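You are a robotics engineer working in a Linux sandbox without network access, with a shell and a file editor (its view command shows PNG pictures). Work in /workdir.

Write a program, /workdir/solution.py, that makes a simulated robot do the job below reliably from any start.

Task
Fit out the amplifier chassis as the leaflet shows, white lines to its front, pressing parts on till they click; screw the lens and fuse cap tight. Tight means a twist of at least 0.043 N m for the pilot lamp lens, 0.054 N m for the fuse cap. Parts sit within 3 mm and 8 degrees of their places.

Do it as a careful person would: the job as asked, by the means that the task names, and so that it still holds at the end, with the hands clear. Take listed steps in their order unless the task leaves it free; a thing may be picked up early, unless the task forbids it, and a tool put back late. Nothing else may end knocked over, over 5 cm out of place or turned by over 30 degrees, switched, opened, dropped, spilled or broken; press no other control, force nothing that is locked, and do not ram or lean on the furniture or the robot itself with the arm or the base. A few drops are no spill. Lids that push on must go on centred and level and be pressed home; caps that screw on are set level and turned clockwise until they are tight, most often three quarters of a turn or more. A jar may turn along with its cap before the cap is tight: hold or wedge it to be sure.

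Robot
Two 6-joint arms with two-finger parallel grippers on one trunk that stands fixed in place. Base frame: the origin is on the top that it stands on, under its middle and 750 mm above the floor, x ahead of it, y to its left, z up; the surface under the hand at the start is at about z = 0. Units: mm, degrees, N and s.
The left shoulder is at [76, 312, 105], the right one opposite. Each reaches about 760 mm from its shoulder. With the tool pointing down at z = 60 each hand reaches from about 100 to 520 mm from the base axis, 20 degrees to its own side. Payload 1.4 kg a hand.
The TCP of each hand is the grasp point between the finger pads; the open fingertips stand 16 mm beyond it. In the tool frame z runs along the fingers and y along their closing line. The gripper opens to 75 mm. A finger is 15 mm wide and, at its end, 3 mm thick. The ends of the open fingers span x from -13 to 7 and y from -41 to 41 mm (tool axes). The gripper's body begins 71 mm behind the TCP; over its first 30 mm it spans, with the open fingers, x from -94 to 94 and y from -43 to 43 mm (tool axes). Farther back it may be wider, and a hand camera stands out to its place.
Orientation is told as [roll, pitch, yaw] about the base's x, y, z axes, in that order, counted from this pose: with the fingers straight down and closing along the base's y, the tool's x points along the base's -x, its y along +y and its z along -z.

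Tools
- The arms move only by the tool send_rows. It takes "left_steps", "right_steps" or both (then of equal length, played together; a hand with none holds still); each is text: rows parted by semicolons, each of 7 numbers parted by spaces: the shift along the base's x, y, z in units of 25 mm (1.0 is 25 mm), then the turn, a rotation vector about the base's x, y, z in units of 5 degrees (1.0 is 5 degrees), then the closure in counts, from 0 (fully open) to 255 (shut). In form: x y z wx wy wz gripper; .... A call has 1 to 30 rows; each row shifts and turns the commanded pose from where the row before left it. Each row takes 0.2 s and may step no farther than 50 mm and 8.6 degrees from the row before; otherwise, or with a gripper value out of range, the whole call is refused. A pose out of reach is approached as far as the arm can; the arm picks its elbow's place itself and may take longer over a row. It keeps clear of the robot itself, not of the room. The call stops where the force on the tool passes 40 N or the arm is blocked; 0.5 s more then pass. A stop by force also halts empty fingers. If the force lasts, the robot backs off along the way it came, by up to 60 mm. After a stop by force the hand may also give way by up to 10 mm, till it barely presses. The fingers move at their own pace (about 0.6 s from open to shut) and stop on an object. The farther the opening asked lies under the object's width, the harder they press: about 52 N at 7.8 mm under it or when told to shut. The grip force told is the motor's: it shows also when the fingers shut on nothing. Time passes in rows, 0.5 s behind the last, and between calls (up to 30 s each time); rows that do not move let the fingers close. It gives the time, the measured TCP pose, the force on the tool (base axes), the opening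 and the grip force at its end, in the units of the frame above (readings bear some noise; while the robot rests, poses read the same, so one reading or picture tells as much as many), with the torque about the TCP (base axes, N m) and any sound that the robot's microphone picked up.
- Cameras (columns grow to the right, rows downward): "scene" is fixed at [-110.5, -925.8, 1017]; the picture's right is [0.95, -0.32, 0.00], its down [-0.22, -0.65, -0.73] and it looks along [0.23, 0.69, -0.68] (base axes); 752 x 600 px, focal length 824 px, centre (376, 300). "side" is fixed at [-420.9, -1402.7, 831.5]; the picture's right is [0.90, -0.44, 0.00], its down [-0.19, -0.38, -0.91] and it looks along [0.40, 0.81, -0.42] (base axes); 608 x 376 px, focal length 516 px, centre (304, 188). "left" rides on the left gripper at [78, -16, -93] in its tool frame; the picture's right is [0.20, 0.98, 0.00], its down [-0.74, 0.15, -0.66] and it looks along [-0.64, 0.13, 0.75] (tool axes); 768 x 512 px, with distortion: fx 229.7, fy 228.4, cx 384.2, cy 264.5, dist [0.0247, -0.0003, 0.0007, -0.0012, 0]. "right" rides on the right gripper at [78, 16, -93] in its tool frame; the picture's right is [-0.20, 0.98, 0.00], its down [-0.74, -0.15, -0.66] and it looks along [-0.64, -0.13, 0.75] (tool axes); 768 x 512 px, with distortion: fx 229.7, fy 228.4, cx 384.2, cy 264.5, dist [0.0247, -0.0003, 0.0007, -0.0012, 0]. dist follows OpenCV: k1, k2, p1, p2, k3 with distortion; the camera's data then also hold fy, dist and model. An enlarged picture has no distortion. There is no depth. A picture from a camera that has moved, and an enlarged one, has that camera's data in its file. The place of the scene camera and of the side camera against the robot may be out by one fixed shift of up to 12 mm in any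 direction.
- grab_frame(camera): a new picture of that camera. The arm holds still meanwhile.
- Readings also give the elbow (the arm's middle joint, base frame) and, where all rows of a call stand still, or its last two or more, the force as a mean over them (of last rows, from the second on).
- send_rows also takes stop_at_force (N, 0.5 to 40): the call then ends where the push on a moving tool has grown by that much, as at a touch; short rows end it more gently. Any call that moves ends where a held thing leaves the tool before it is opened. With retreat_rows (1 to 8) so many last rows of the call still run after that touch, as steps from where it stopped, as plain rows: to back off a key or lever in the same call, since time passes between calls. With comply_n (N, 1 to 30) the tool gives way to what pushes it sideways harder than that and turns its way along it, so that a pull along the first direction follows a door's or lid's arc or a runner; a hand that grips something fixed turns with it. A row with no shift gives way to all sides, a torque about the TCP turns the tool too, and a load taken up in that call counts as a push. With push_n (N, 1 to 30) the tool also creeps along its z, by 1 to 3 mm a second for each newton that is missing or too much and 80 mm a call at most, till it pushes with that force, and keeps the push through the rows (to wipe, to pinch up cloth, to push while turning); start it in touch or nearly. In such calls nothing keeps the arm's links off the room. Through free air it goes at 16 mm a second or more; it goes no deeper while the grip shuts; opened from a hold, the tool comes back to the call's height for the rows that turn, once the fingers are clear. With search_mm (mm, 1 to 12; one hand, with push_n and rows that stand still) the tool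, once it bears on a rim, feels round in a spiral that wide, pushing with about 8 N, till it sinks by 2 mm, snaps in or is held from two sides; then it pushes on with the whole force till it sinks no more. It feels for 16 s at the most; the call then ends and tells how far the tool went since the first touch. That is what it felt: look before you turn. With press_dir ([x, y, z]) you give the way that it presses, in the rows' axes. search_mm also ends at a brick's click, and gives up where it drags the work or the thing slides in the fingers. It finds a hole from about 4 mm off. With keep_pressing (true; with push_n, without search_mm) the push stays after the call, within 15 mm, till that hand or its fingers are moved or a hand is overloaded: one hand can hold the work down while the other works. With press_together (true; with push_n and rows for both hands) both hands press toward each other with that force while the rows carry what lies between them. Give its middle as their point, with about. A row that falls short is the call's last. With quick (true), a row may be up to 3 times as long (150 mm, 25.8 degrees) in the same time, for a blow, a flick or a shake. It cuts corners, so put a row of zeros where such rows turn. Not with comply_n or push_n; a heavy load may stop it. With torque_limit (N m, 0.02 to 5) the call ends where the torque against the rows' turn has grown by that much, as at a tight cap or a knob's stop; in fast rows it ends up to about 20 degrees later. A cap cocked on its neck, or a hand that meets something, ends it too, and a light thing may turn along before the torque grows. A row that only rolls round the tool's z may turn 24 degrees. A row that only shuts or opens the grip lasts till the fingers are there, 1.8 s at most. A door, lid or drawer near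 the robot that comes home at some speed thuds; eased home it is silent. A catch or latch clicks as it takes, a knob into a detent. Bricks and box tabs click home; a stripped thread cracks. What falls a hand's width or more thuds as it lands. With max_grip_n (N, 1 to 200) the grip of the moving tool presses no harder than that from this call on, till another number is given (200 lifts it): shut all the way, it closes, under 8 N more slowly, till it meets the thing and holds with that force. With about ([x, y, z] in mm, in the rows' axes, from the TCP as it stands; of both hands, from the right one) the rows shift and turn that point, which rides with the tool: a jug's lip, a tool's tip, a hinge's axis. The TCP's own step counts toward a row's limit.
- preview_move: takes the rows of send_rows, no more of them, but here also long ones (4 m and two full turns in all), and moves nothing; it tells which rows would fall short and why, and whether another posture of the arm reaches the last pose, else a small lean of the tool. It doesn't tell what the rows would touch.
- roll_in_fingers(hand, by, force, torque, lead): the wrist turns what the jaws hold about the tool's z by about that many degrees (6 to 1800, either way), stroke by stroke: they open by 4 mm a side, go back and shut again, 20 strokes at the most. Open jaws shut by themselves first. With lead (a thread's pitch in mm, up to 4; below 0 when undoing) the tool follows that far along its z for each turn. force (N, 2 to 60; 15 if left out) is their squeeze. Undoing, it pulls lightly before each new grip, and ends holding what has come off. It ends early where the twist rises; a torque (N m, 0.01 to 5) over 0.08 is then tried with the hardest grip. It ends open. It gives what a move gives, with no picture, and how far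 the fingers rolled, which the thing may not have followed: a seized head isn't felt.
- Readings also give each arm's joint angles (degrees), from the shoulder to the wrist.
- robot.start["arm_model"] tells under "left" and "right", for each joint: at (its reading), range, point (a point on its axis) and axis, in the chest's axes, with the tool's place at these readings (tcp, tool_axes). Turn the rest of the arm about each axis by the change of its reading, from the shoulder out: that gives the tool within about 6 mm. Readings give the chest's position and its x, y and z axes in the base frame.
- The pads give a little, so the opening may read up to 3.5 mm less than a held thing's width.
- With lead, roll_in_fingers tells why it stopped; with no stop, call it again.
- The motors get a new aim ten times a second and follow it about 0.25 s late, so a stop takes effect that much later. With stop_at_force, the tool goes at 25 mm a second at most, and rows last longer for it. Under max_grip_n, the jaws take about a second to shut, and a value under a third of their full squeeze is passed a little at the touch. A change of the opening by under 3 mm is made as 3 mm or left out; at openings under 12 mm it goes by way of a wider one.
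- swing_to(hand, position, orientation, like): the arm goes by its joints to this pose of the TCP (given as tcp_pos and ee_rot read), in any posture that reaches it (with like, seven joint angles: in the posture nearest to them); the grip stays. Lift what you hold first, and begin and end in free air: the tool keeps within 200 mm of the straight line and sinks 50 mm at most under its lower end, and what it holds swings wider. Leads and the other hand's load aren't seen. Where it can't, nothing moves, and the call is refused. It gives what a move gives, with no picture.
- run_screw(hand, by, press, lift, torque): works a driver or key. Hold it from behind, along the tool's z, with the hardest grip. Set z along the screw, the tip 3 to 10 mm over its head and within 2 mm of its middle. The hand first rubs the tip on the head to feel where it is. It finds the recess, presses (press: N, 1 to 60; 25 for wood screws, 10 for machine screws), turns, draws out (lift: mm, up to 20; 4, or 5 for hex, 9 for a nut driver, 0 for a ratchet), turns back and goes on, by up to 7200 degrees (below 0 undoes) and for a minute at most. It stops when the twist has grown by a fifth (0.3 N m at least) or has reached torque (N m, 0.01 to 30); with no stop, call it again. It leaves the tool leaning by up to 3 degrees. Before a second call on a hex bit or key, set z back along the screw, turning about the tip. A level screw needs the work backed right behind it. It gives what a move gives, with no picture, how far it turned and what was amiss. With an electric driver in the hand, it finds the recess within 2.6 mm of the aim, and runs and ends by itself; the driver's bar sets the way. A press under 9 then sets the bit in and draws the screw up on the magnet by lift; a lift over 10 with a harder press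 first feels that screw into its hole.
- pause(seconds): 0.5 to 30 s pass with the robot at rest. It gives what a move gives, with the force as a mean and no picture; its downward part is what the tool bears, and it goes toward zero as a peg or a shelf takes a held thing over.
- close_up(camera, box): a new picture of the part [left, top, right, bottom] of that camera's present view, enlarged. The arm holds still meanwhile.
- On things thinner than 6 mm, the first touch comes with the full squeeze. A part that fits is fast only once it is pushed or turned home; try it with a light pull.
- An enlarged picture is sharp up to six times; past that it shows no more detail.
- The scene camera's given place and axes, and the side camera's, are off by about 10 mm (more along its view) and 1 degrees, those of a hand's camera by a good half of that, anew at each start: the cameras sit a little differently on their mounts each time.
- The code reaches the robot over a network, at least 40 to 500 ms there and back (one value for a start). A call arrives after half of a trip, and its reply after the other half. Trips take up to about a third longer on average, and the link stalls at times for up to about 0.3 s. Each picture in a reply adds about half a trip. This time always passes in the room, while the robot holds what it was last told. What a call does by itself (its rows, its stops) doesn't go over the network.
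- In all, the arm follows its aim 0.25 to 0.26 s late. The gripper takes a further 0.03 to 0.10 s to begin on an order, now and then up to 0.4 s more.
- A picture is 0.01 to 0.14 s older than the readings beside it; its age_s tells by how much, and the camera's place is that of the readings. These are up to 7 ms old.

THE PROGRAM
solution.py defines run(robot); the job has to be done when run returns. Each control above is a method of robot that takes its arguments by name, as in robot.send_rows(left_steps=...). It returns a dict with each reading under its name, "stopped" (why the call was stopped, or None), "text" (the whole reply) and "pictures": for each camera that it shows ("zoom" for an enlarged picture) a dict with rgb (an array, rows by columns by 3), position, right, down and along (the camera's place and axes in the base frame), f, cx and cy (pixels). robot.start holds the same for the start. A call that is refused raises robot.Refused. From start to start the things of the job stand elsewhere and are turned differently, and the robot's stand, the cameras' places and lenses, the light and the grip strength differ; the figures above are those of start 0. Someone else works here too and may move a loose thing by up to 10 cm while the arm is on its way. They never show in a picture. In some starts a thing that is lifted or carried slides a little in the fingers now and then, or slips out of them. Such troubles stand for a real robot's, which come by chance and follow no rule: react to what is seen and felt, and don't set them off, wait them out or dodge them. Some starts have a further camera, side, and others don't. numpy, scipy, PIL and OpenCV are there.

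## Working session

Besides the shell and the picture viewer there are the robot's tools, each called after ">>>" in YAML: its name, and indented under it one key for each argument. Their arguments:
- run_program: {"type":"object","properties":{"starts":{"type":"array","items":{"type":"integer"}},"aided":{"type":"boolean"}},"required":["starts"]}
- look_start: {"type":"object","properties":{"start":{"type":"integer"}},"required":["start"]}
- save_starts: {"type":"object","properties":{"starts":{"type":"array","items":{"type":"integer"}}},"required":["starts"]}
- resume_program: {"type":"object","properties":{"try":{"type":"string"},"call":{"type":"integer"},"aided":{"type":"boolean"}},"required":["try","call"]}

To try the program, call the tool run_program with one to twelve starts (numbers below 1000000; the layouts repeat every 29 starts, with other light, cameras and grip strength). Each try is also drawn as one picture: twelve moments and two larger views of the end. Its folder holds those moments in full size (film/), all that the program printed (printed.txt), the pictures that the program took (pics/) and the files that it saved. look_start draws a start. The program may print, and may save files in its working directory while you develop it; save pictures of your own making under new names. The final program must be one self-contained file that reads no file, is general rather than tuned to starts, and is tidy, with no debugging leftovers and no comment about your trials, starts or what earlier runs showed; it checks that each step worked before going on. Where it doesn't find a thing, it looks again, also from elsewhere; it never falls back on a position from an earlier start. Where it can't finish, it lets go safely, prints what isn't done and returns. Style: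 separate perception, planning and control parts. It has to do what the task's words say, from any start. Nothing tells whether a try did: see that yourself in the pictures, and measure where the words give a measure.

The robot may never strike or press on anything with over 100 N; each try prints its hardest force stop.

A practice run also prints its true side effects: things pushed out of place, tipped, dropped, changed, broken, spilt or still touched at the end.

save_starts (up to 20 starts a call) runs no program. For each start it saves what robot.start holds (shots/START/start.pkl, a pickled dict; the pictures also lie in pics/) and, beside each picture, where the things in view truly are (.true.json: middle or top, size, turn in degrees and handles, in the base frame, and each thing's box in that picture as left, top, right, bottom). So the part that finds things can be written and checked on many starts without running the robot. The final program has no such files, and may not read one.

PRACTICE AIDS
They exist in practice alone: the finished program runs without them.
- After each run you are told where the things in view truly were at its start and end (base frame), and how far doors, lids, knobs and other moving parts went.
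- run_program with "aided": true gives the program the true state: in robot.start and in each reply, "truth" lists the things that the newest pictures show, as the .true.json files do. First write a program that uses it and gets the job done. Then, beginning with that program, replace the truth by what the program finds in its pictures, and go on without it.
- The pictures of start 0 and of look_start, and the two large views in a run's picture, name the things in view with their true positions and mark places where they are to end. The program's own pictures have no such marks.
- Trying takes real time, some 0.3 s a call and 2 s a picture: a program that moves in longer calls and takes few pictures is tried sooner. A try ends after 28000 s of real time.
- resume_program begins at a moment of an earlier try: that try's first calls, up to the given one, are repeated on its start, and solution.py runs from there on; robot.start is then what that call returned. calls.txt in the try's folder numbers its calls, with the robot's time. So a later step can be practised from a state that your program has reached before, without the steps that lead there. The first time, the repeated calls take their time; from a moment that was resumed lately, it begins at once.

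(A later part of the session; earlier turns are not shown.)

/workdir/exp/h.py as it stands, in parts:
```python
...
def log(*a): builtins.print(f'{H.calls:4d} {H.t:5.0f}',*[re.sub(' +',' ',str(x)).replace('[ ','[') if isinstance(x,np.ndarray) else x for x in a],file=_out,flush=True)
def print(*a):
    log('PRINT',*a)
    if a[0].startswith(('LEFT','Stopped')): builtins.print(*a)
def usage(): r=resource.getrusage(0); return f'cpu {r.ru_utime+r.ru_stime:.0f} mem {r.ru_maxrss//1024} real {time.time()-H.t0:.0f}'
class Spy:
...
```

>>> run_program:
  starts: [348,350,351,352,355,356,358,359,360,361,362,366]
  aided: true

```text
start 348: the program ran to its end; ended at 1870 s after 1099 calls; force stops 0; side effects: none; picture: runs/034_start348/film.png
truly, at the start (base frame, mm): mains fuse middle [217.0, 347.0, 25.0], turned -90.0 degrees; power tube middle [416.0, 348.0, 16.0], turned -5.0 degrees; power tube middle [417.0, 586.0, 16.0], turned -165.0 degrees; rectifier tube middle [275.0, 530.0, 25.0], turned 125.0 degrees; filter capacitor middle [216.0, 414.0, 25.0], turned 41.0 degrees; preamp tube middle [270.0, 452.0, 42.0], turned -90.0 degrees; preamp tube middle [206.0, 528.0, 19.0], turned -173.0 degrees; preamp tube middle [216.0, 473.0, 19.0], turned -31.0 degrees; tube shield middle [227.0, -267.0, 21.0], turned -52.0 degrees; tube shield middle [339.0, -287.0, 41.0], turned -90.0 degrees; tube shield middle [339.0, -339.0, 41.0], turned -90.0 degrees; fuse cap middle [166.0, -270.0, 22.0], turned 172.0 degrees; pilot lamp lens middle [232.0, -184.0, 17.0], turned 0.0 degrees; amplifier knob middle [327.0, -145.0, 18.0], turned -45.0 degrees; amplifier knob middle [329.0, -224.0, 18.0], turned -97.0 degrees; amplifier knob middle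 [276.0, -243.0, 18.0], turned -80.0 degrees
truly, at the end (base frame, mm): power tube middle [310.0, 240.0, 99.0], turned -91.0 degrees; power tube middle [310.0, 178.0, 99.0], turned -91.0 degrees; rectifier tube middle [310.0, 116.0, 104.0], turned -90.0 degrees; filter capacitor middle [254.0, 96.0, 95.0], turned -90.0 degrees; preamp tube middle [256.0, 265.0, 88.0], turned -45.0 degrees; preamp tube middle [256.0, 213.0, 88.0], turned -92.0 degrees; preamp tube middle [256.0, 161.0, 88.0], turned 57.0 degrees; tube shield middle [256.0, 161.0, 91.0], turned 119.0 degrees; tube shield middle [256.0, 265.0, 91.0], turned -120.0 degrees; tube shield middle [256.0, 213.0, 91.0], turned -60.0 degrees; fuse cap middle [200.0, -60.0, 83.0], turned -26.0 degrees; pilot lamp lens middle [200.0, 5.0, 67.0], turned -178.0 degrees; amplifier knob middle [200.0, 265.0, 71.0], turned -90.0 degrees; amplifier knob middle [200.0, 121.0, 71.0], turned -89.0 degrees; amplifier knob middle [200.0, 217.0, 71.0], turned -91.0 degrees; amplifier knob middle [200.0, 169.0, 71.0], turned -90.0 degrees
LEFT [] cpu 171 mem 345 real 4480

start 350: the program ran to its end; ended at 1811 s after 951 calls; force stops 0; side effects: none; picture: runs/034_start350/film.png
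truly, at the start (base frame, mm): mains fuse middle [217.0, 347.0, 25.0], turned -90.0 degrees; power tube middle [331.0, 467.0, 51.0], turned -65.0 degrees; power tube middle [296.0, 342.0, 49.0], turned 168.0 degrees; rectifier tube middle [228.0, 401.0, 24.0], turned -39.0 degrees; filter capacitor middle [331.0, 409.0, 46.0], turned -110.0 degrees; preamp tube middle [229.0, 548.0, 19.0], turned -21.0 degrees; preamp tube middle [271.0, 538.0, 19.0], turned -115.0 degrees; preamp tube middle [208.0, 496.0, 19.0], turned 61.0 degrees; tube shield middle [339.0, -235.0, 41.0], turned -90.0 degrees; tube shield middle [231.0, -280.0, 21.0], turned -165.0 degrees; tube shield middle [206.0, -186.0, 21.0], turned 169.0 degrees; fuse cap middle [193.0, -134.0, 22.0], turned -48.0 degrees; pilot lamp lens middle [339.0, -184.0, 17.0], turned -90.0 degrees; amplifier knob middle [276.0, -147.0, 18.0], turned -70.0 degrees; amplifier knob middle [257.0, -197.0, 18.0], turned -62.0 degrees; amplifier knob middle [276.0, -243.0, 18.0], turned -80.0 degrees
truly, at the end (base frame, mm): power tube middle [310.0, 240.0, 99.0], turned -90.0 degrees; power tube middle [310.0, 178.0, 99.0], turned -90.0 degrees; rectifier tube middle [310.0, 116.0, 104.0], turned -89.0 degrees; filter capacitor middle [254.0, 96.0, 95.0], turned -90.0 degrees; preamp tube middle [256.0, 213.0, 88.0], turned -42.0 degrees; preamp tube middle [256.0, 161.0, 88.0], turned -82.0 degrees; preamp tube middle [256.0, 265.0, 88.0], turned -70.0 degrees; tube shield middle [256.0, 265.0, 91.0], turned -119.0 degrees; tube shield middle [256.0, 213.0, 91.0], turned -165.0 degrees; tube shield middle [256.0, 161.0, 91.0], turned 149.0 degrees; fuse cap middle [200.0, -60.0, 83.0], turned 169.0 degrees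; pilot lamp lens middle [200.0, 5.0, 67.0], turned 146.0 degrees; amplifier knob middle [200.0, 265.0, 71.0], turned -89.0 degrees; amplifier knob middle [200.0, 217.0, 71.0], turned -90.0 degrees; amplifier knob middle [200.0, 169.0, 71.0], turned -88.0 degrees; amplifier knob middle [200.0, 121.0, 71.0], turned -91.0 degrees
LEFT [] cpu 143 mem 339 real 4680

start 351: the program ran to its end; ended at 1723 s after 911 calls; force stops 0; side effects: none; picture: runs/034_start351/film.png
truly, at the start (base frame, mm): mains fuse middle [216.0, 446.0, 25.0], turned -93.0 degrees; power tube middle [388.0, 678.0, 16.0], turned 38.0 degrees; power tube middle [331.0, 451.0, 51.0], turned -120.0 degrees; rectifier tube middle [211.0, 551.0, 25.0], turned 125.0 degrees; filter capacitor middle [220.0, 614.0, 25.0], turned 141.0 degrees; preamp tube middle [282.0, 601.0, 19.0], turned -131.0 degrees; preamp tube middle [299.0, 645.0, 19.0], turned 168.0 degrees; preamp tube middle [225.0, 496.0, 19.0], turned 86.0 degrees; tube shield middle [219.0, -156.0, 21.0], turned -75.0 degrees; tube shield middle [339.0, -187.0, 41.0], turned -90.0 degrees; tube shield middle [351.0, -260.0, 21.0], turned -169.0 degrees; fuse cap middle [184.0, -27.0, 22.0], turned 23.0 degrees; pilot lamp lens middle [321.0, -41.0, 17.0], turned 91.0 degrees; amplifier knob middle [282.0, -73.0, 18.0], turned 143.0 degrees; amplifier knob middle [231.0, -88.0, 18.0], turned 48.0 degrees; amplifier knob middle [276.0, -143.0, 18.0], turned -80.0 degrees
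truly, at the end (base frame, mm): power tube middle [310.0, 278.0, 99.0], turned -90.0 degrees; power tube middle [310.0, 340.0, 99.0], turned -90.0 degrees; rectifier tube middle [310.0, 216.0, 104.0], turned -91.0 degrees; filter capacitor middle [254.0, 196.0, 95.0], turned -91.0 degrees; preamp tube middle [256.0, 261.0, 88.0], turned 139.0 degrees; preamp tube middle [256.0, 313.0, 88.0], turned 79.0 degrees; tube shield middle [256.0, 261.0, 91.0], turned -58.0 degrees; tube shield middle [256.0, 365.0, 91.0], turned -31.0 degrees; tube shield middle [256.0, 313.0, 91.0], turned 15.0 degrees; fuse cap middle [200.0, 40.0, 83.0], turned 82.0 degrees; pilot lamp lens middle [200.0, 105.0, 67.0], turned 154.0 degrees; amplifier knob middle [200.0, 365.0, 71.0], turned -87.0 degrees; amplifier knob middle [200.0, 317.0, 71.0], turned -89.0 degrees; amplifier knob middle [200.0, 269.0, 71.0], turned -89.0 degrees; amplifier knob middle [200.0, 221.0, 71.0], turned -89.0 degrees; amplifier knob middle [200.0, 173.0, 71.0], turned -91.0 degrees
LEFT [] cpu 135 mem 345 real 4685

start 352: the program ran to its end; ended at 1599 s after 899 calls; force stops 0; side effects: none; picture: runs/034_start352/film.png
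truly, at the start (base frame, mm): mains fuse middle [217.0, 447.0, 25.0], turned -90.0 degrees; power tube middle [276.0, 634.0, 24.0], turned 122.0 degrees; power tube middle [331.0, 451.0, 51.0], turned -120.0 degrees; rectifier tube middle [210.0, 726.0, 16.0], turned -83.0 degrees; filter capacitor middle [331.0, 509.0, 46.0], turned -110.0 degrees; preamp tube middle [230.0, 588.0, 19.0], turned -89.0 degrees; preamp tube middle [209.0, 539.0, 19.0], turned 18.0 degrees; preamp tube middle [333.0, 679.0, 10.0], turned 114.0 degrees; tube shield middle [339.0, -135.0, 41.0], turned -90.0 degrees; tube shield middle [305.0, -186.0, 21.0], turned 151.0 degrees; tube shield middle [215.0, -110.0, 21.0], turned -35.0 degrees; fuse cap middle [348.0, -235.0, 22.0], turned 16.0 degrees; pilot lamp lens middle [312.0, -29.0, 17.0], turned -22.0 degrees; amplifier knob middle [231.0, -42.0, 18.0], turned 150.0 degrees; amplifier knob middle [276.0, -95.0, 18.0], turned -125.0 degrees; amplifier knob middle [276.0, -143.0, 18.0], turned -80.0 degrees
truly, at the end (base frame, mm): power tube middle [310.0, 278.0, 99.0], turned -90.0 degrees; power tube middle [310.0, 340.0, 99.0], turned -91.0 degrees; rectifier tube middle [310.0, 216.0, 104.0], turned -90.0 degrees; filter capacitor middle [254.0, 196.0, 95.0], turned -88.0 degrees; preamp tube middle [256.0, 313.0, 88.0], turned -34.0 degrees; preamp tube middle [256.0, 261.0, 88.0], turned -101.0 degrees; tube shield middle [256.0, 365.0, 91.0], turned -15.0 degrees; tube shield middle [256.0, 313.0, 91.0], turned -30.0 degrees; tube shield middle [256.0, 261.0, 91.0], turned -60.0 degrees; fuse cap middle [200.0, 40.0, 83.0], turned 136.0 degrees; pilot lamp lens middle [200.0, 105.0, 67.0], turned -49.0 degrees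; amplifier knob middle [200.0, 365.0, 71.0], turned -88.0 degrees; amplifier knob middle [200.0, 317.0, 71.0], turned -91.0 degrees; amplifier knob middle [200.0, 269.0, 71.0], turned -90.0 degrees; amplifier knob middle [200.0, 221.0, 71.0], turned -91.0 degrees; amplifier knob middle [200.0, 173.0, 71.0], turned -90.0 degrees
LEFT [] cpu 134 mem 327 real 4327

start 355: the program ran to its end; ended at 1698 s after 915 calls; force stops 0; side effects: none; picture: runs/034_start355/film.png
truly, at the start (base frame, mm): mains fuse middle [217.0, 297.0, 25.0], turned -90.0 degrees; power tube middle [191.0, 394.0, 24.0], turned 96.0 degrees; power tube middle [331.0, 301.0, 51.0], turned -120.0 degrees; rectifier tube middle [331.0, 475.0, 56.0], turned -75.0 degrees; filter capacitor middle [246.0, 488.0, 25.0], turned -36.0 degrees; preamp tube middle [208.0, 423.0, 19.0], turned -90.0 degrees; preamp tube middle [212.0, 334.0, 19.0], turned -145.0 degrees; preamp tube middle [270.0, 302.0, 42.0], turned -90.0 degrees; tube shield middle [339.0, -285.0, 41.0], turned -90.0 degrees; tube shield middle [339.0, -337.0, 41.0], turned -90.0 degrees; tube shield middle [207.0, -296.0, 21.0], turned 17.0 degrees; fuse cap middle [169.0, -242.0, 22.0], turned 139.0 degrees; pilot lamp lens middle [339.0, -234.0, 17.0], turned -90.0 degrees; amplifier knob middle [244.0, -197.0, 18.0], turned 147.0 degrees; amplifier knob middle [318.0, -196.0, 18.0], turned 171.0 degrees; amplifier knob middle [276.0, -293.0, 18.0], turned -80.0 degrees
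truly, at the end (base frame, mm): power tube middle [310.0, 128.0, 99.0], turned -91.0 degrees; power tube middle [310.0, 190.0, 99.0], turned -91.0 degrees; rectifier tube middle [310.0, 66.0, 104.0], turned -90.0 degrees; filter capacitor middle [254.0, 46.0, 95.0], turned -90.0 degrees; preamp tube middle [256.0, 111.0, 88.0], turned -173.0 degrees; preamp tube middle [256.0, 215.0, 88.0], turned -45.0 degrees; tube shield middle [256.0, 215.0, 91.0], turned -87.0 degrees; tube shield middle [256.0, 163.0, 91.0], turned 120.0 degrees; tube shield middle [256.0, 111.0, 91.0], turned 149.0 degrees; fuse cap middle [200.0, -110.0, 83.0], turned -16.0 degrees; pilot lamp lens middle [200.0, -45.0, 67.0], turned 74.0 degrees; amplifier knob middle [200.0, 23.0, 71.0], turned -89.0 degrees; amplifier knob middle [200.0, 119.0, 71.0], turned -92.0 degrees; amplifier knob middle [200.0, 167.0, 71.0], turned -91.0 degrees; amplifier knob middle [200.0, 71.0, 71.0], turned -90.0 degrees; amplifier knob middle [200.0, 215.0, 71.0], turned -91.0 degrees
LEFT [] cpu 144 mem 333 real 4464

start 356: the program ran to its end; ended at 1552 s after 921 calls; force stops 0; side effects: none; picture: runs/034_start356/film.png
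truly, at the start (base frame, mm): mains fuse middle [217.0, 347.0, 25.0], turned -90.0 degrees; power tube middle [250.0, 491.0, 24.0], turned 72.0 degrees; power tube middle [331.0, 351.0, 51.0], turned -120.0 degrees; rectifier tube middle [329.0, 615.0, 16.0], turned 114.0 degrees; filter capacitor middle [331.0, 409.0, 46.0], turned -110.0 degrees; preamp tube middle [254.0, 533.0, 19.0], turned -63.0 degrees; preamp tube middle [201.0, 435.0, 19.0], turned -175.0 degrees; preamp tube middle [231.0, 401.0, 19.0], turned 156.0 degrees; tube shield middle [228.0, -277.0, 21.0], turned 66.0 degrees; tube shield middle [339.0, -287.0, 41.0], turned -90.0 degrees; tube shield middle [339.0, -339.0, 41.0], turned -90.0 degrees; fuse cap middle [208.0, -206.0, 22.0], turned 67.0 degrees; pilot lamp lens middle [227.0, -126.0, 17.0], turned -121.0 degrees; amplifier knob middle [334.0, -212.0, 18.0], turned -93.0 degrees; amplifier knob middle [272.0, -176.0, 18.0], turned -146.0 degrees; amplifier knob middle [298.0, -258.0, 18.0], turned -37.0 degrees
truly, at the end (base frame, mm): power tube middle [310.0, 178.0, 99.0], turned -90.0 degrees; power tube middle [310.0, 240.0, 99.0], turned -91.0 degrees; rectifier tube middle [310.0, 116.0, 104.0], turned -90.0 degrees; filter capacitor middle [254.0, 96.0, 95.0], turned -88.0 degrees; preamp tube middle [256.0, 213.0, 88.0], turned 131.0 degrees; preamp tube middle [256.0, 265.0, 88.0], turned 42.0 degrees; preamp tube middle [256.0, 161.0, 88.0], turned -56.0 degrees; tube shield middle [256.0, 161.0, 91.0], turned 166.0 degrees; tube shield middle [256.0, 213.0, 91.0], turned 120.0 degrees; tube shield middle [256.0, 265.0, 91.0], turned -105.0 degrees; fuse cap middle [200.0, -60.0, 83.0], turned -114.0 degrees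; pilot lamp lens middle [200.0, 5.0, 67.0], turned 121.0 degrees; amplifier knob middle [200.0, 73.0, 71.0], turned -89.0 degrees; amplifier knob middle [200.0, 217.0, 71.0], turned -89.0 degrees; amplifier knob middle [200.0, 169.0, 71.0], turned -91.0 degrees; amplifier knob middle [200.0, 121.0, 71.0], turned -90.0 degrees
LEFT [] cpu 145 mem 341 real 4100

start 358: the program ran to its end; ended at 1612 s after 1001 calls; force stops 0; side effects: none; picture: runs/034_start358/film.png
truly, at the start (base frame, mm): mains fuse middle [217.0, 347.0, 25.0], turned -90.0 degrees; power tube middle [284.0, 613.0, 16.0], turned -121.0 degrees; power tube middle [380.0, 480.0, 16.0], turned 13.0 degrees; rectifier tube middle [202.0, 455.0, 24.0], turned 63.0 degrees; filter capacitor middle [229.0, 399.0, 25.0], turned -32.0 degrees; preamp tube middle [287.0, 507.0, 19.0], turned 178.0 degrees; preamp tube middle [236.0, 512.0, 19.0], turned -70.0 degrees; preamp tube middle [270.0, 352.0, 42.0], turned -90.0 degrees; tube shield middle [232.0, -259.0, 21.0], turned -171.0 degrees; tube shield middle [339.0, -287.0, 41.0], turned -90.0 degrees; tube shield middle [339.0, -339.0, 41.0], turned -90.0 degrees; fuse cap middle [135.0, -11.0, 22.0], turned -58.0 degrees; pilot lamp lens middle [339.0, -184.0, 17.0], turned -90.0 degrees; amplifier knob middle [307.0, -139.0, 18.0], turned 155.0 degrees; amplifier knob middle [275.0, -219.0, 18.0], turned 175.0 degrees; amplifier knob middle [320.0, -241.0, 18.0], turned 159.0 degrees
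truly, at the end (base frame, mm): power tube middle [310.0, 178.0, 99.0], turned -89.0 degrees; power tube middle [310.0, 240.0, 99.0], turned -91.0 degrees; rectifier tube middle [310.0, 116.0, 104.0], turned -90.0 degrees; filter capacitor middle [254.0, 96.0, 95.0], turned -88.0 degrees; preamp tube middle [256.0, 161.0, 88.0], turned 57.0 degrees; preamp tube middle [256.0, 213.0, 88.0], turned 109.0 degrees; preamp tube middle [256.0, 265.0, 88.0], turned -45.0 degrees; tube shield middle [256.0, 161.0, 91.0], turned 149.0 degrees; tube shield middle [256.0, 265.0, 91.0], turned -87.0 degrees; tube shield middle [256.0, 213.0, 91.0], turned -86.0 degrees; fuse cap middle [200.0, -60.0, 83.0], turned 27.0 degrees; pilot lamp lens middle [200.0, 5.0, 67.0], turned 176.0 degrees; amplifier knob middle [200.0, 265.0, 71.0], turned -90.0 degrees; amplifier knob middle [200.0, 217.0, 71.0], turned -90.0 degrees; amplifier knob middle [200.0, 169.0, 71.0], turned -91.0 degrees; amplifier knob middle [200.0, 121.0, 71.0], turned -89.0 degrees
LEFT [] cpu 150 mem 321 real 4283

start 359: the program ran to its end; ended at 1491 s after 911 calls; force stops 0; side effects: none; picture: runs/034_start359/film.png
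truly, at the start (base frame, mm): mains fuse middle [217.0, 397.0, 25.0], turned -90.0 degrees; power tube middle [331.0, 517.0, 51.0], turned -65.0 degrees; power tube middle [331.0, 401.0, 51.0], turned -120.0 degrees; rectifier tube middle [281.0, 585.0, 25.0], turned 175.0 degrees; filter capacitor middle [331.0, 459.0, 46.0], turned -110.0 degrees; preamp tube middle [233.0, 521.0, 19.0], turned 164.0 degrees; preamp tube middle [231.0, 577.0, 19.0], turned 152.0 degrees; preamp tube middle [210.0, 431.0, 19.0], turned -73.0 degrees; tube shield middle [339.0, -185.0, 41.0], turned -90.0 degrees; tube shield middle [339.0, -237.0, 41.0], turned -90.0 degrees; tube shield middle [182.0, -311.0, 22.0], turned -3.0 degrees; fuse cap middle [217.0, -87.0, 22.0], turned -90.0 degrees; pilot lamp lens middle [329.0, -79.0, 17.0], turned -112.0 degrees; amplifier knob middle [276.0, -97.0, 18.0], turned -70.0 degrees; amplifier knob middle [225.0, -149.0, 18.0], turned 92.0 degrees; amplifier knob middle [276.0, -193.0, 18.0], turned -80.0 degrees
truly, at the end (base frame, mm): power tube middle [310.0, 228.0, 99.0], turned -90.0 degrees; power tube middle [310.0, 290.0, 99.0], turned -90.0 degrees; rectifier tube middle [310.0, 166.0, 104.0], turned -91.0 degrees; filter capacitor middle [254.0, 146.0, 95.0], turned -89.0 degrees; preamp tube middle [256.0, 263.0, 88.0], turned 64.0 degrees; preamp tube middle [256.0, 315.0, 88.0], turned -108.0 degrees; preamp tube middle [256.0, 211.0, 88.0], turned -41.0 degrees; tube shield middle [256.0, 315.0, 91.0], turned -59.0 degrees; tube shield middle [256.0, 263.0, 91.0], turned -29.0 degrees; tube shield middle [256.0, 211.0, 91.0], turned 137.0 degrees; fuse cap middle [200.0, -10.0, 83.0], turned 148.0 degrees; pilot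 lamp lens middle [200.0, 55.0, 67.0], turned -49.0 degrees; amplifier knob middle [200.0, 315.0, 71.0], turned -90.0 degrees; amplifier knob middle [200.0, 219.0, 71.0], turned -91.0 degrees; amplifier knob middle [200.0, 267.0, 71.0], turned -90.0 degrees; amplifier knob middle [200.0, 171.0, 71.0], turned -92.0 degrees
LEFT [] cpu 140 mem 330 real 4072

start 360: the program ran to its end; ended at 1238 s after 804 calls; force stops 0; side effects: none; picture: runs/034_start360/film.png
truly, at the start (base frame, mm): mains fuse middle [217.0, 447.0, 25.0], turned -90.0 degrees; power tube middle [331.0, 567.0, 51.0], turned -65.0 degrees; power tube middle [331.0, 451.0, 51.0], turned -120.0 degrees; rectifier tube middle [331.0, 625.0, 56.0], turned -75.0 degrees; filter capacitor middle [331.0, 509.0, 46.0], turned -110.0 degrees; preamp tube middle [226.0, 545.0, 19.0], turned -34.0 degrees; preamp tube middle [238.0, 499.0, 19.0], turned -171.0 degrees; preamp tube middle [223.0, 642.0, 19.0], turned -95.0 degrees; tube shield middle [339.0, -135.0, 41.0], turned -90.0 degrees; tube shield middle [339.0, -187.0, 41.0], turned -90.0 degrees; tube shield middle [219.0, -268.0, 20.0], turned -8.0 degrees; fuse cap middle [210.0, -222.0, 22.0], turned 25.0 degrees; pilot lamp lens middle [339.0, -84.0, 17.0], turned -90.0 degrees; amplifier knob middle [292.0, -33.0, 18.0], turned 35.0 degrees; amplifier knob middle [239.0, -101.0, 18.0], turned -29.0 degrees; amplifier knob middle [276.0, -143.0, 18.0], turned -80.0 degrees
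truly, at the end (base frame, mm): mains fuse middle [200.0, 40.0, 75.0], turned 105.0 degrees; power tube middle [310.0, 278.0, 99.0], turned -91.0 degrees; power tube middle [310.0, 340.0, 99.0], turned -90.0 degrees; rectifier tube middle [310.0, 216.0, 104.0], turned -91.0 degrees; filter capacitor middle [254.0, 196.0, 95.0], turned -89.0 degrees; preamp tube middle [256.0, 313.0, 88.0], turned -34.0 degrees; preamp tube middle [256.0, 261.0, 88.0], turned 33.0 degrees; preamp tube middle [256.0, 365.0, 88.0], turned -78.0 degrees; tube shield middle [256.0, 365.0, 91.0], turned -15.0 degrees; tube shield middle [256.0, 313.0, 91.0], turned 48.0 degrees; tube shield middle [256.0, 261.0, 91.0], turned 151.0 degrees; fuse cap middle [200.0, 40.0, 83.0], turned -148.0 degrees; pilot lamp lens middle [200.0, 105.0, 67.0], turned -16.0 degrees; amplifier knob middle [200.0, 365.0, 71.0], turned -90.0 degrees; amplifier knob middle [200.0, 269.0, 71.0], turned -91.0 degrees; amplifier knob middle [200.0, 221.0, 71.0], turned -90.0 degrees
LEFT [] cpu 117 mem 340 real 3748

start 361: the program ran to its end; ended at 2109 s after 1119 calls; force stops 0; side effects: none; picture: runs/034_start361/film.png
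truly, at the start (base frame, mm): power tube middle [207.0, 532.0, 25.0], turned 146.0 degrees; power tube middle [231.0, 722.0, 16.0], turned -93.0 degrees; rectifier tube middle [273.0, 623.0, 25.0], turned 57.0 degrees; filter capacitor middle [216.0, 582.0, 25.0], turned -131.0 degrees; preamp tube middle [215.0, 487.0, 19.0], turned -79.0 degrees; preamp tube middle [270.0, 502.0, 42.0], turned -90.0 degrees; preamp tube middle [286.0, 415.0, 19.0], turned -85.0 degrees; tube shield middle [339.0, -135.0, 41.0], turned -90.0 degrees; tube shield middle [339.0, -187.0, 41.0], turned -90.0 degrees; tube shield middle [339.0, -239.0, 41.0], turned -90.0 degrees; fuse cap middle [193.0, -223.0, 22.0], turned 5.0 degrees; pilot lamp lens middle [339.0, -84.0, 17.0], turned -90.0 degrees; amplifier knob middle [276.0, -47.0, 18.0], turned -70.0 degrees; amplifier knob middle [276.0, -95.0, 18.0], turned -125.0 degrees; amplifier knob middle [276.0, -143.0, 18.0], turned -80.0 degrees; amplifier knob middle [257.0, -195.0, 18.0], turned 112.0 degrees
truly, at the end (base frame, mm): power tube middle [310.0, 340.0, 99.0], turned -92.0 degrees; power tube middle [310.0, 278.0, 99.0], turned -90.0 degrees; rectifier tube middle [310.0, 216.0, 104.0], turned -90.0 degrees; filter capacitor middle [254.0, 196.0, 95.0], turned -91.0 degrees; preamp tube middle [256.0, 365.0, 88.0], turned -45.0 degrees; tube shield middle [256.0, 365.0, 91.0], turned 147.0 degrees; tube shield middle [256.0, 313.0, 91.0], turned 17.0 degrees; tube shield middle [256.0, 261.0, 91.0], turned 4.0 degrees; fuse cap middle [200.0, 40.0, 83.0], turned -170.0 degrees; pilot lamp lens middle [200.0, 105.0, 67.0], turned 3.0 degrees; amplifier knob middle [200.0, 365.0, 71.0], turned -88.0 degrees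; amplifier knob middle [200.0, 317.0, 71.0], turned -90.0 degrees; amplifier knob middle [200.0, 269.0, 71.0], turned -89.0 degrees; amplifier knob middle [200.0, 221.0, 71.0], turned -91.0 degrees; amplifier knob middle [200.0, 173.0, 71.0], turned -92.0 degrees; letter middle [268.0, -350.0, 2.0], turned -178.0 degrees
LEFT [] cpu 207 mem 325 real 4918

start 362: the program ran to its end; ended at 1742 s after 906 calls; force stops 0; side effects: none; picture: runs/034_start362/film.png
truly, at the start (base frame, mm): mains fuse middle [217.0, 397.0, 25.0], turned -90.0 degrees; power tube middle [331.0, 517.0, 51.0], turned -65.0 degrees; power tube middle [331.0, 401.0, 51.0], turned -120.0 degrees; rectifier tube middle [331.0, 575.0, 56.0], turned -75.0 degrees; filter capacitor middle [258.0, 555.0, 27.0], turned 36.0 degrees; preamp tube middle [209.0, 557.0, 19.0], turned -41.0 degrees; preamp tube middle [236.0, 425.0, 19.0], turned -162.0 degrees; preamp tube middle [201.0, 470.0, 19.0], turned -179.0 degrees; tube shield middle [339.0, -185.0, 41.0], turned -90.0 degrees; tube shield middle [232.0, -276.0, 21.0], turned -116.0 degrees; tube shield middle [181.0, -174.0, 21.0], turned -112.0 degrees; fuse cap middle [143.0, 17.0, 22.0], turned 122.0 degrees; pilot lamp lens middle [339.0, -134.0, 17.0], turned -90.0 degrees; amplifier knob middle [276.0, -145.0, 18.0], turned -125.0 degrees; amplifier knob middle [276.0, -193.0, 18.0], turned -80.0 degrees; amplifier knob middle [233.0, -183.0, 18.0], turned 13.0 degrees
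truly, at the end (base frame, mm): mains fuse middle [200.0, -10.0, 75.0], turned 105.0 degrees; power tube middle [310.0, 290.0, 99.0], turned -91.0 degrees; power tube middle [310.0, 228.0, 99.0], turned -90.0 degrees; rectifier tube middle [310.0, 166.0, 104.0], turned -91.0 degrees; filter capacitor middle [254.0, 146.0, 95.0], turned -89.0 degrees; preamp tube middle [256.0, 315.0, 88.0], turned -127.0 degrees; preamp tube middle [256.0, 211.0, 88.0], turned -57.0 degrees; preamp tube middle [256.0, 263.0, 88.0], turned -73.0 degrees; tube shield middle [256.0, 315.0, 91.0], turned -29.0 degrees; tube shield middle [256.0, 263.0, 91.0], turned -61.0 degrees; tube shield middle [256.0, 211.0, 91.0], turned -80.0 degrees; fuse cap middle [200.0, -10.0, 83.0], turned -99.0 degrees; pilot lamp lens middle [200.0, 55.0, 67.0], turned -56.0 degrees; amplifier knob middle [200.0, 315.0, 71.0], turned -89.0 degrees; amplifier knob middle [200.0, 267.0, 71.0], turned -91.0 degrees; amplifier knob middle [200.0, 219.0, 71.0], turned -90.0 degrees
LEFT [] cpu 140 mem 342 real 4452

start 366: the program ran to its end; ended at 1532 s after 949 calls; force stops 0; side effects: none; picture: runs/034_start366/film.png
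truly, at the start (base frame, mm): mains fuse middle [217.0, 397.0, 25.0], turned -90.0 degrees; power tube middle [331.0, 517.0, 51.0], turned -65.0 degrees; power tube middle [254.0, 574.0, 25.0], turned 3.0 degrees; rectifier tube middle [331.0, 575.0, 56.0], turned -75.0 degrees; filter capacitor middle [331.0, 459.0, 46.0], turned -110.0 degrees; preamp tube middle [207.0, 435.0, 19.0], turned -42.0 degrees; preamp tube middle [220.0, 516.0, 19.0], turned 17.0 degrees; preamp tube middle [309.0, 397.0, 37.0], turned 137.0 degrees; tube shield middle [339.0, -185.0, 41.0], turned -90.0 degrees; tube shield middle [339.0, -237.0, 41.0], turned -90.0 degrees; tube shield middle [366.0, -307.0, 18.0], turned 111.0 degrees; fuse cap middle [188.0, -131.0, 22.0], turned -105.0 degrees; pilot lamp lens middle [263.0, -88.0, 17.0], turned -40.0 degrees; amplifier knob middle [323.0, -88.0, 18.0], turned -13.0 degrees; amplifier knob middle [228.0, -155.0, 18.0], turned -13.0 degrees; amplifier knob middle [223.0, -229.0, 18.0], turned -94.0 degrees
truly, at the end (base frame, mm): power tube middle [310.0, 290.0, 99.0], turned -91.0 degrees; power tube middle [310.0, 228.0, 99.0], turned -88.0 degrees; rectifier tube middle [310.0, 166.0, 104.0], turned -90.0 degrees; filter capacitor middle [254.0, 146.0, 95.0], turned -88.0 degrees; preamp tube middle [256.0, 211.0, 88.0], turned -56.0 degrees; preamp tube middle [256.0, 263.0, 88.0], turned 101.0 degrees; tube shield middle [256.0, 315.0, 91.0], turned -30.0 degrees; tube shield middle [256.0, 263.0, 91.0], turned -45.0 degrees; tube shield middle [256.0, 211.0, 91.0], turned -42.0 degrees; fuse cap middle [200.0, -10.0, 83.0], turned 77.0 degrees; pilot lamp lens middle [200.0, 55.0, 67.0], turned -154.0 degrees;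 amplifier knob middle [200.0, 123.0, 71.0], turned -90.0 degrees; amplifier knob middle [200.0, 267.0, 71.0], turned -90.0 degrees; amplifier knob middle [200.0, 171.0, 71.0], turned -90.0 degrees; amplifier knob middle [200.0, 219.0, 71.0], turned -90.0 degrees; amplifier knob middle [200.0, 315.0, 71.0], turned -87.0 degrees
LEFT [] cpu 133 mem 335 real 4135
```

```bash
cd /workdir; cp -r src bak/src_14; for d in runs/034_start*/; do echo "== $d snaps $(grep -c 'heard: snap' $d/log.txt) rubs $(grep -c ' rub ' $d/log.txt) replans $(grep -c replan $d/log.txt) SLID $(grep -c SLID $d/log.txt) crept $(grep -c crept $d/log.txt) $(grep 'creep' $d/log.txt | cut -c12-)"; grep PRINT $d/log.txt | grep -v LEFT | cut -c1-140; grep 'heard' $d/log.txt | grep -v 'heard: snap$' | cut -c1-140; done; for d in runs/033_start*/; do echo -n "$(grep -c ' rub ' $d/log.txt) "; done
```

```text
== runs/034_start348/ snaps 15 rubs 4 replans 6 SLID 0 crept 1 creep [3.6 0.8] [12.8 3.2]
== runs/034_start350/ snaps 15 rubs 14 replans 4 SLID 1 crept 1 creep [4.3 1.4] [14.5 6.4]
 748  1447 PRINT red knob: the red knob does not go onto the shaft 1
 834  1603 PRINT black knob: the black knob has left the fingers
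== runs/034_start351/ snaps 15 rubs 14 replans 2 SLID 0 crept 0 creep [3.6 1. ] [9.8 3.6]
== runs/034_start352/ snaps 15 rubs 4 replans 0 SLID 0 crept 2 creep [5.1 1.1] [15. 4.9]
== runs/034_start355/ snaps 15 rubs 13 replans 6 SLID 0 crept 1 creep [3.9 1. ] [13.5 3.7]
 741  1377 PRINT red knob: the red knob has slid in the fingers
== runs/034_start356/ snaps 15 rubs 8 replans 2 SLID 0 crept 0 creep [3.1 0.8] [12. 3.4]
== runs/034_start358/ snaps 15 rubs 6 replans 3 SLID 0 crept 1 creep [4.6 1.3] [13.5 4.1]
== runs/034_start359/ snaps 15 rubs 6 replans 2 SLID 1 crept 2 creep [4.7 1.1] [14.9 4.3]
 146   212 PRINT rectifier: the rectifier has slid in the fingers
== runs/034_start360/ snaps 15 rubs 9 replans 0 SLID 1 crept 0 creep [4.3 1.1] [10.4 2.5]
== runs/034_start361/ snaps 15 rubs 8 replans 3 SLID 1 crept 3 creep [4. 1.1] [15.9 4.2]
== runs/034_start362/ snaps 15 rubs 10 replans 2 SLID 1 crept 3 creep [4.7 1.4] [14.3 4.1]
== runs/034_start366/ snaps 15 rubs 6 replans 3 SLID 0 crept 0 creep [3.3 0.8] [11. 3.4]
11 13 10 9 5 9 5 11 17 10 5 10 
```

```bash
cd /workdir; cat > dev/t102.py <<'EOF'
import re,glob,sys,numpy as np
np.set_printoptions(precision=2,suppress=True)
for r in sys.argv[1:]:
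    G=[];I=[];A=[];rub=0;rep=0;n=0
    for d in glob.glob(f'/workdir/runs/{r}_start*/log.txt'):
        L=open(d).read(); n+=1
        G+=[[float(x) for x in m.split()] for m in re.findall(r'grip moved \[([^\]]*)\]',L)]
        I+=[[float(x) for x in m.split()] for m in re.findall(r'inhand #\d+ .*? by \[([^\]]*)\]',L)]
        rub+=L.count(' rub '); rep+=L.count('replan')
    G,I=np.array(G),np.array(I)
    print(r,n,'grips',len(G),'xy med/90%',np.percentile(np.hypot(G[:,0],G[:,1]),[50,90,99]),'inhand',len(I),np.percentile(np.hypot(I[:,0],I[:,1]),[50,90,99]),'rubs',rub,'replans',rep)
EOF
python dev/t102.py 031 033 034; awk '$1>=715 && $1<=760' runs/034_start350/log.txt | cut -c1-175 | head -70
```

```text
031 12 grips 567 xy med/90% [0.54 1.22 2.53] inhand 403 [1.41 2.47 3.14] rubs 117 replans 52
033 12 grips 592 xy med/90% [0.52 1.2  2.04] inhand 406 [1.45 2.61 3.96] rubs 115 replans 93
034 12 grips 597 xy med/90% [0.5  1.13 1.88] inhand 417 [0.54 1.22 2.56] rubs 102 replans 33
 717  1352   inhand #84 cam0.6 SLID by [1.8 -2.6 5. ] like 0.72 red knob [-56.4 162.9 91.4] t0.0 l179 | err [ 0.6 -1.1 -0.6] t1 dl-0
 720  1357     glide 1 foot[-58.7 165.3 71.7] t0.5 F[-0.8 1.5 8.7] Mz-0.04 gap17.7 g52 aim[-0.1 -0.3 -6.7]
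 721  1364     rub 1.5 foot[-62.1 166. 72. ] t0.7 F[-0.5 -0.7 5.9] Mz0.01 gap17.7 g51 aim[-5.2 1. -6.5]
 722  1371     rub 1.5 foot[-62.5 164.2 71.7] t0.9 F[-0.9 -1.1 8.1] Mz0.04 gap17.7 g52 aim[-4.9 2.5 -6.2]
 724  1378     rub 0.7 foot[-61.8 164.5 71.8] t0.7 F[-0.3 1.2 4.9] Mz0.01 gap17.7 g52 aim[-5.4 2.7 -6.3]
 725  1385     rub 2.5 foot[-63.6 164.2 72. ] t0.8 F[-0.5 0.9 5.2] Mz0.02 gap17.7 g52 aim[-3.8 2.6 -6.5]
 727  1393     rub 1.0 foot[-63.8 164.9 72.1] t0.8 F[-0.1 -0.5 5.1] Mz0.00 gap17.7 g52 aim[-3.6 2. -6.6]
 728  1395     glide 1 foot[-64.1 169.5 74.5] t0.3 F[0. -0.4 -0.6] Mz0.02 gap17.7 g52 aim[1.3 1.3 -1.2]
 729  1396     glide 1 foot[-58.3 159.3 74.1] t0.3 F[0.6 0.9 -0.1] Mz0.00 gap17.7 g52 aim[3. 0.1 -0.9]
 730  1398     glide 2 foot[-60. 164.7 72.1] t0.2 F[0.1 -0.5 3. ] Mz-0.01 gap17.7 g52 aim[1. 0.1 -3.8]
 730  1398   is_caught False
 730  1398   slip_past False
 734  1400   inhand #85 cam0.1  by [0.3 0.1 -0. ] like 0.77 red knob [-59.4 165.3 88.2] t0.4 l179 | err [ 0.6 -0.7 -0.8] t1 dl-1
 737  1405     glide 1 foot[-59.4 164.5 71.8] t0.8 F[-1.5 1.1 9. ] Mz-0.01 gap17.7 g52 aim[0.6 0.3 -6.8]
 738  1412     rub 1.5 foot[-61.5 166.5 71.7] t0.5 F[1.6 0.3 6.6] Mz-0.02 gap17.7 g52 aim[-5.8 0.3 -6. ]
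 739  1418     rub 1.5 foot[-63.8 164.4 72.2] t1.3 F[-1.3 0.9 4.9] Mz-0.01 gap17.7 g52 aim[-3.7 2.1 -6.6]
 741  1426     rub 0.7 foot[-63.2 164.9 71.8] t0.9 F[0.2 0.4 6.8] Mz0.00 gap17.7 g52 aim[-4.2 1.8 -6.1]
 742  1433     rub 2.5 foot[-65.1 164.4 71.9] t1.2 F[0.8 0.2 7.6] Mz0.00 gap17.7 g52 aim[-2.5 2.2 -6.3]
 744  1441     rub 1.0 foot[-65.8 165.7 71.9] t1.1 F[-0.6 -1.5 6.1] Mz0.04 gap17.7 g52 aim[-1.7 1.3 -6.3]
 745  1443     glide 1 foot[-65.7 170.4 74.1] t0.4 F[-0.5 0.3 -0.5] Mz0.02 gap17.7 g52 aim[2.7 0.3 -1. ]
 746  1444     glide 1 foot[-58.6 160.3 73.2] t0.3 F[-0.6 0.5 -0.4] Mz0.01 gap17.7 g52 aim[3.4 -1. -0.2]
 747  1446     glide 2 foot[-60.4 164.7 72.1] t0.3 F[0.2 -1.1 3.5] Mz0.02 gap17.7 g52 aim[1.5 0. -4. ]
 747  1446   is_caught False
 747  1446   slip_past False
 748  1447 PRINT red knob: the red knob does not go onto the shaft 1
 749  1450    get_clear left [-2.1 2.5 14. ]
 751  1450   inhand #86 cam0.5  by [-0.2 -0.1 0. ] like 0.71 red knob [-64.1 168.9 102.2] t0.2 l-179 | err [ 0.9 -1.1 -0.8] t1 dl-0
 754  1458   inhand #87 cam0.5  by [0. 0. 0.] like 0.90 red knob [-63.9 354.5 33.3] t0.3 l-31 | err [ 0.1 1.5 -0.7] t1 dl-0
 755  1460     glide 1 foot[-65.3 355.5 9.7] t0.0 F[0.2 -0.8 1. ] Mz-0.01 gap17.7 g52 aim[0.4 -0.6 -0.7]
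 756  1462     glide 1 foot[-65.8 354.7 8. ] t0.2 F[-0.4 0.3 4.2] Mz-0.03 gap17.7 g52 aim[0.8 0.2 -3. ]
 757  1463     glide 1 foot[-65.8 354.7 8.1] t0.2 F[0.3 -1.2 1.1] Mz0.02 gap17.7 g52 aim[0.7 0.3 -0.4]
 757  1463   touch_down None
 759  1465   release foot[-65.8 354.7 8.1] t0.2 F[0.3 -1.2 1.1] Mz0.02 gap17.7 g52 aim[0.7 0.3 -0.4] moved [-0.2 0.5 -0.1]
```

```bash
cd /workdir; awk '$1>=720 && $1<=775' runs/034_start355/log.txt | grep -v glide | cut -c1-175 | head -40; echo; awk '$1>=130 && $1<=170' runs/034_start359/log.txt | grep -v glide | cut -c1-175 | head -30
```

```text
 721  1342   release foot[-58.2 -158.8 70.2] t0.4 F[0.8 1.5 -0.3] Mz-0.04 gap19.8 g34 aim[-0.9 -0.8 0.3] moved [-0.6 -1.7 -0. ]
 724  1343   inplace #88 cam0.2 True like 0.87 fuse cap [ -59. -160. 83.] t0.0 | err [0. 0. 0.] t0
 724  1343 SEAT shaft 1 red knob cpu 111 mem 333 real 3811
 724  1343  TAKE right park c25.8 [-43.7 -394.3 19.1] t0 lean0 h23 gap18 tool0>0 to [-170. 70. 0.] t0
 727  1353   again #89 unplaced cam0.0 True moved 0.4 like 0.90 red knob [ -44. -394. 19.1] t0.0 l-140
 727  1353   replan
 727  1353  TAKE right park c26.1 [-44. -394. 19.1] t0 lean0 h23 gap18 tool0>0 to [-170. 70. 0.] t0
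 730  1358   again #90 unplaced cam0.0 True moved 0.3 like 0.91 red knob [ -43.8 -394.2 18.9] t0.0 l-140
 730  1358   replan
 730  1358  TAKE right park c26.5 [-43.8 -394.2 18.9] t0 lean0 h23 gap18 tool0>0 to [-170. 70. 0.] t0
 733  1363   again #91 unplaced cam0.0 True moved 0.5 like 0.93 red knob [ -43.6 -394. 18.5] t0.0 l-140
 737  1368   grip moved [-0.9 0.2 -0.3] foot[-43.6 -394. 9.5] t0.0 F[0.8 0.2 0.1] Mz-0.03 gap17.7 g58 aim[0.6 -0.8 0.4]
 738  1370   taken foot[-44.4 -392.9 32. ] t0.2 F[-1.4 0. -0.5] Mz0.04 gap17.7 g58 aim[0.7 -1. 2.5]
 741  1377   inhand #92 unplaced cam0.0  by [0.1 -0.5 -0.4] like 0.90 red knob [-168.1 68.8 25.4] t0.4 l-106
 741  1377 PRINT red knob: the red knob has slid in the fingers
 742  1380    get_clear left [0.1 -0.2 -0.1]
 743  1382    get_clear right [29.7 -0.1 30.3]
 745  1382   inhand #93 cam0.0  by [0.1 0.1 -0.1] like 0.95 red knob [-138. 68.9 55.1] t0.3 l-105
 748  1386   inhand #94 unplaced cam0.0  by [0. 0. -0.1] like 0.91 red knob [-168.4 38.9 21.2] t0.5 l-106
 752  1392   touch_down None
 754  1395   release foot[-170.6 40.2 0.1] t0.2 F[-0.3 -0.8 0.5] Mz0.01 gap17.7 g58 aim[0.6 -0.3 -1.7] moved [0.2 0.9 0.7]
 755  1396  TAKE left SEAT c8.2 [-170.6 40.2 9.2] t0 lean0 h23 gap18 tool0>0 to [-59. 165. 61.] t0
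 756  1399    get_clear right [26.9 -0. 28. ]
 760  1412   again #95 unplaced cam0.0 True moved 1.4 like 0.89 red knob [-171.8 39.6 8.9] t0.0 l-108
 764  1418   grip moved [-0.1 0.2 -1. ] foot[-171.8 39.6 -0.2] t0.0 F[-0.2 -0.8 0.1] Mz-0.02 gap17.9 g58 aim[0.9 -0.3 1.8]
 765  1419   taken foot[-172.9 40.2 21.1] t0.4 F[-0.1 -0.4 0.8] Mz-0.01 gap17.9 g58 aim[1. -0.7 3.7]
 768  1424   inhand #96 cam0.5  by [-0. -0.6 -0.1] like 0.51 red knob [-58.8 162.1 89.3] t0.6 l-176
 771  1428   slip_past True
 772  1430   press 12 foot[-59.2 163.8 62.6] t0.3 F[-0.7 2.1 8.5] Mz-0.02 gap17.9 g58 aim[0.8 -9.6 -9.3] 
 773  1432    > heard: snap
 773  1432   press 20 foot[-59.3 163.9 61.1] t0.4 F[-2. 1. 19.9] Mz-0.01 gap17.9 g58 aim[0.8 -16.8 -19. ] CLICK
 775  1435   release foot[-58.5 165.6 61.8] t0.2 F[-1.2 -0.3 0.7] Mz0.00 gap17.9 g58 aim[-0.4 -0.5 -0.8] moved [-0.5 -0.2 -0.1]

 132   187   inplace #23 cam0.4 True like 0.63 power tub [51. 78. 99.3] t0.0 l-180 | err [0. 0. 0.3] t0 dl0
 132   187 SEAT rectifier socket rectifier cpu 41 mem 330 real 416
 132   187  TAKE left park c21.2 [22. 434.5 25. ] t92 lean50 h57 gap28 tool42>50 to [-95. 430. 9.] t0
 135   194   again #24 cam0.4 True moved 5.7 like 0.53 rectifier [ 23.1 439.9 26.4] t78.2 l-5? | err [1.1 4.9 1.4] t92
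 135   194   replan
 135   194  TAKE left park c20.8 [23.1 439.9 26.4] t78 lean40 h62 gap28 tool38>40 to [-95. 430. 9.] t0
 138   198   again #25 cam0.3 True moved 1.9 like 0.46 rectifier [ 22.5 438.1 26.4] t74.9 l-6? | err [0.5 3.1 1.4] t92
 142   203   grip moved [0.2 0.4 -0. ] foot[30.5 478.9 15.2] t74.9 F[-0.2 -1. 0.5] Mz-0.01 gap27.2 g53 aim[-0.2 -0.2 0.1]
 143   206   taken foot[30.6 513.6 33.9] t73.8 F[0.7 0.6 -0.8] Mz0.02 gap27.2 g53 aim[0.9 2.6 5.7]
 146   212   inhand #26 unplaced cam0.0 SLID by [-1.8 1.4 2.9] like 0.69 rectifier [-94.4 432.9 71.2] t18.3 l-138? | err [-0.4 -0.1 0.2] t18 dl-19
 146   212 PRINT rectifier: the rectifier has slid in the fingers
 147   214    get_clear left [0.1 0.1 0.3]
 149   214   inhand #27 unplaced cam0.0  by [0.1 -0.1 -0.1] like 0.70 rectifier [-94.4 432.8 71. ] t18.5 l-147? | err [-0.4 -0.2 -0. ] t18 dl-28
 153   225   inhand #28 cam0.3  by [-0.2 -0. 0.4] like 0.77 rectifier [-97.7 430.6 66.5] t0.4 l84? | err [0.3 0.6 0.5] t0 dl-34
 156   230   touch_down None
 158   232   release foot[-94.4 430.8 10.8] t0.7 F[-1.3 0.7 -0.4] Mz0.01 gap27.2 g52 aim[-0. -1. -0.6] moved [0.4 -0.7 0.3]
 160   235    get_clear right [-0.4 0.6 -0.9]
 160   235  TAKE left SEAT c6.9 [-94.9 431. 53.9] t1 lean12 h67 gap28 tool11>12 to [51. 16. 61.] t0
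 164   247   again #29 cam0.6 True moved 1.7 like 0.96 rectifier [-95.5 430.7 52.4] t0.0 l84? | err [ 0.5 0.7 -0.6] t0 dl-34
 167   254   again #30 cam0.4 True moved 0.5 like 1.07 rectifier [-95.7 430.5 52.7] t0.0 l117 | err [ 0.3 0.5 -0.3] t0 dl-1
 167   254   replan
 167   254  TAKE left SEAT c5.8 [-95.7 430.5 52.7] t0 lean12 h74 gap28 tool12>12 to [51. 16. 61.] t0
```

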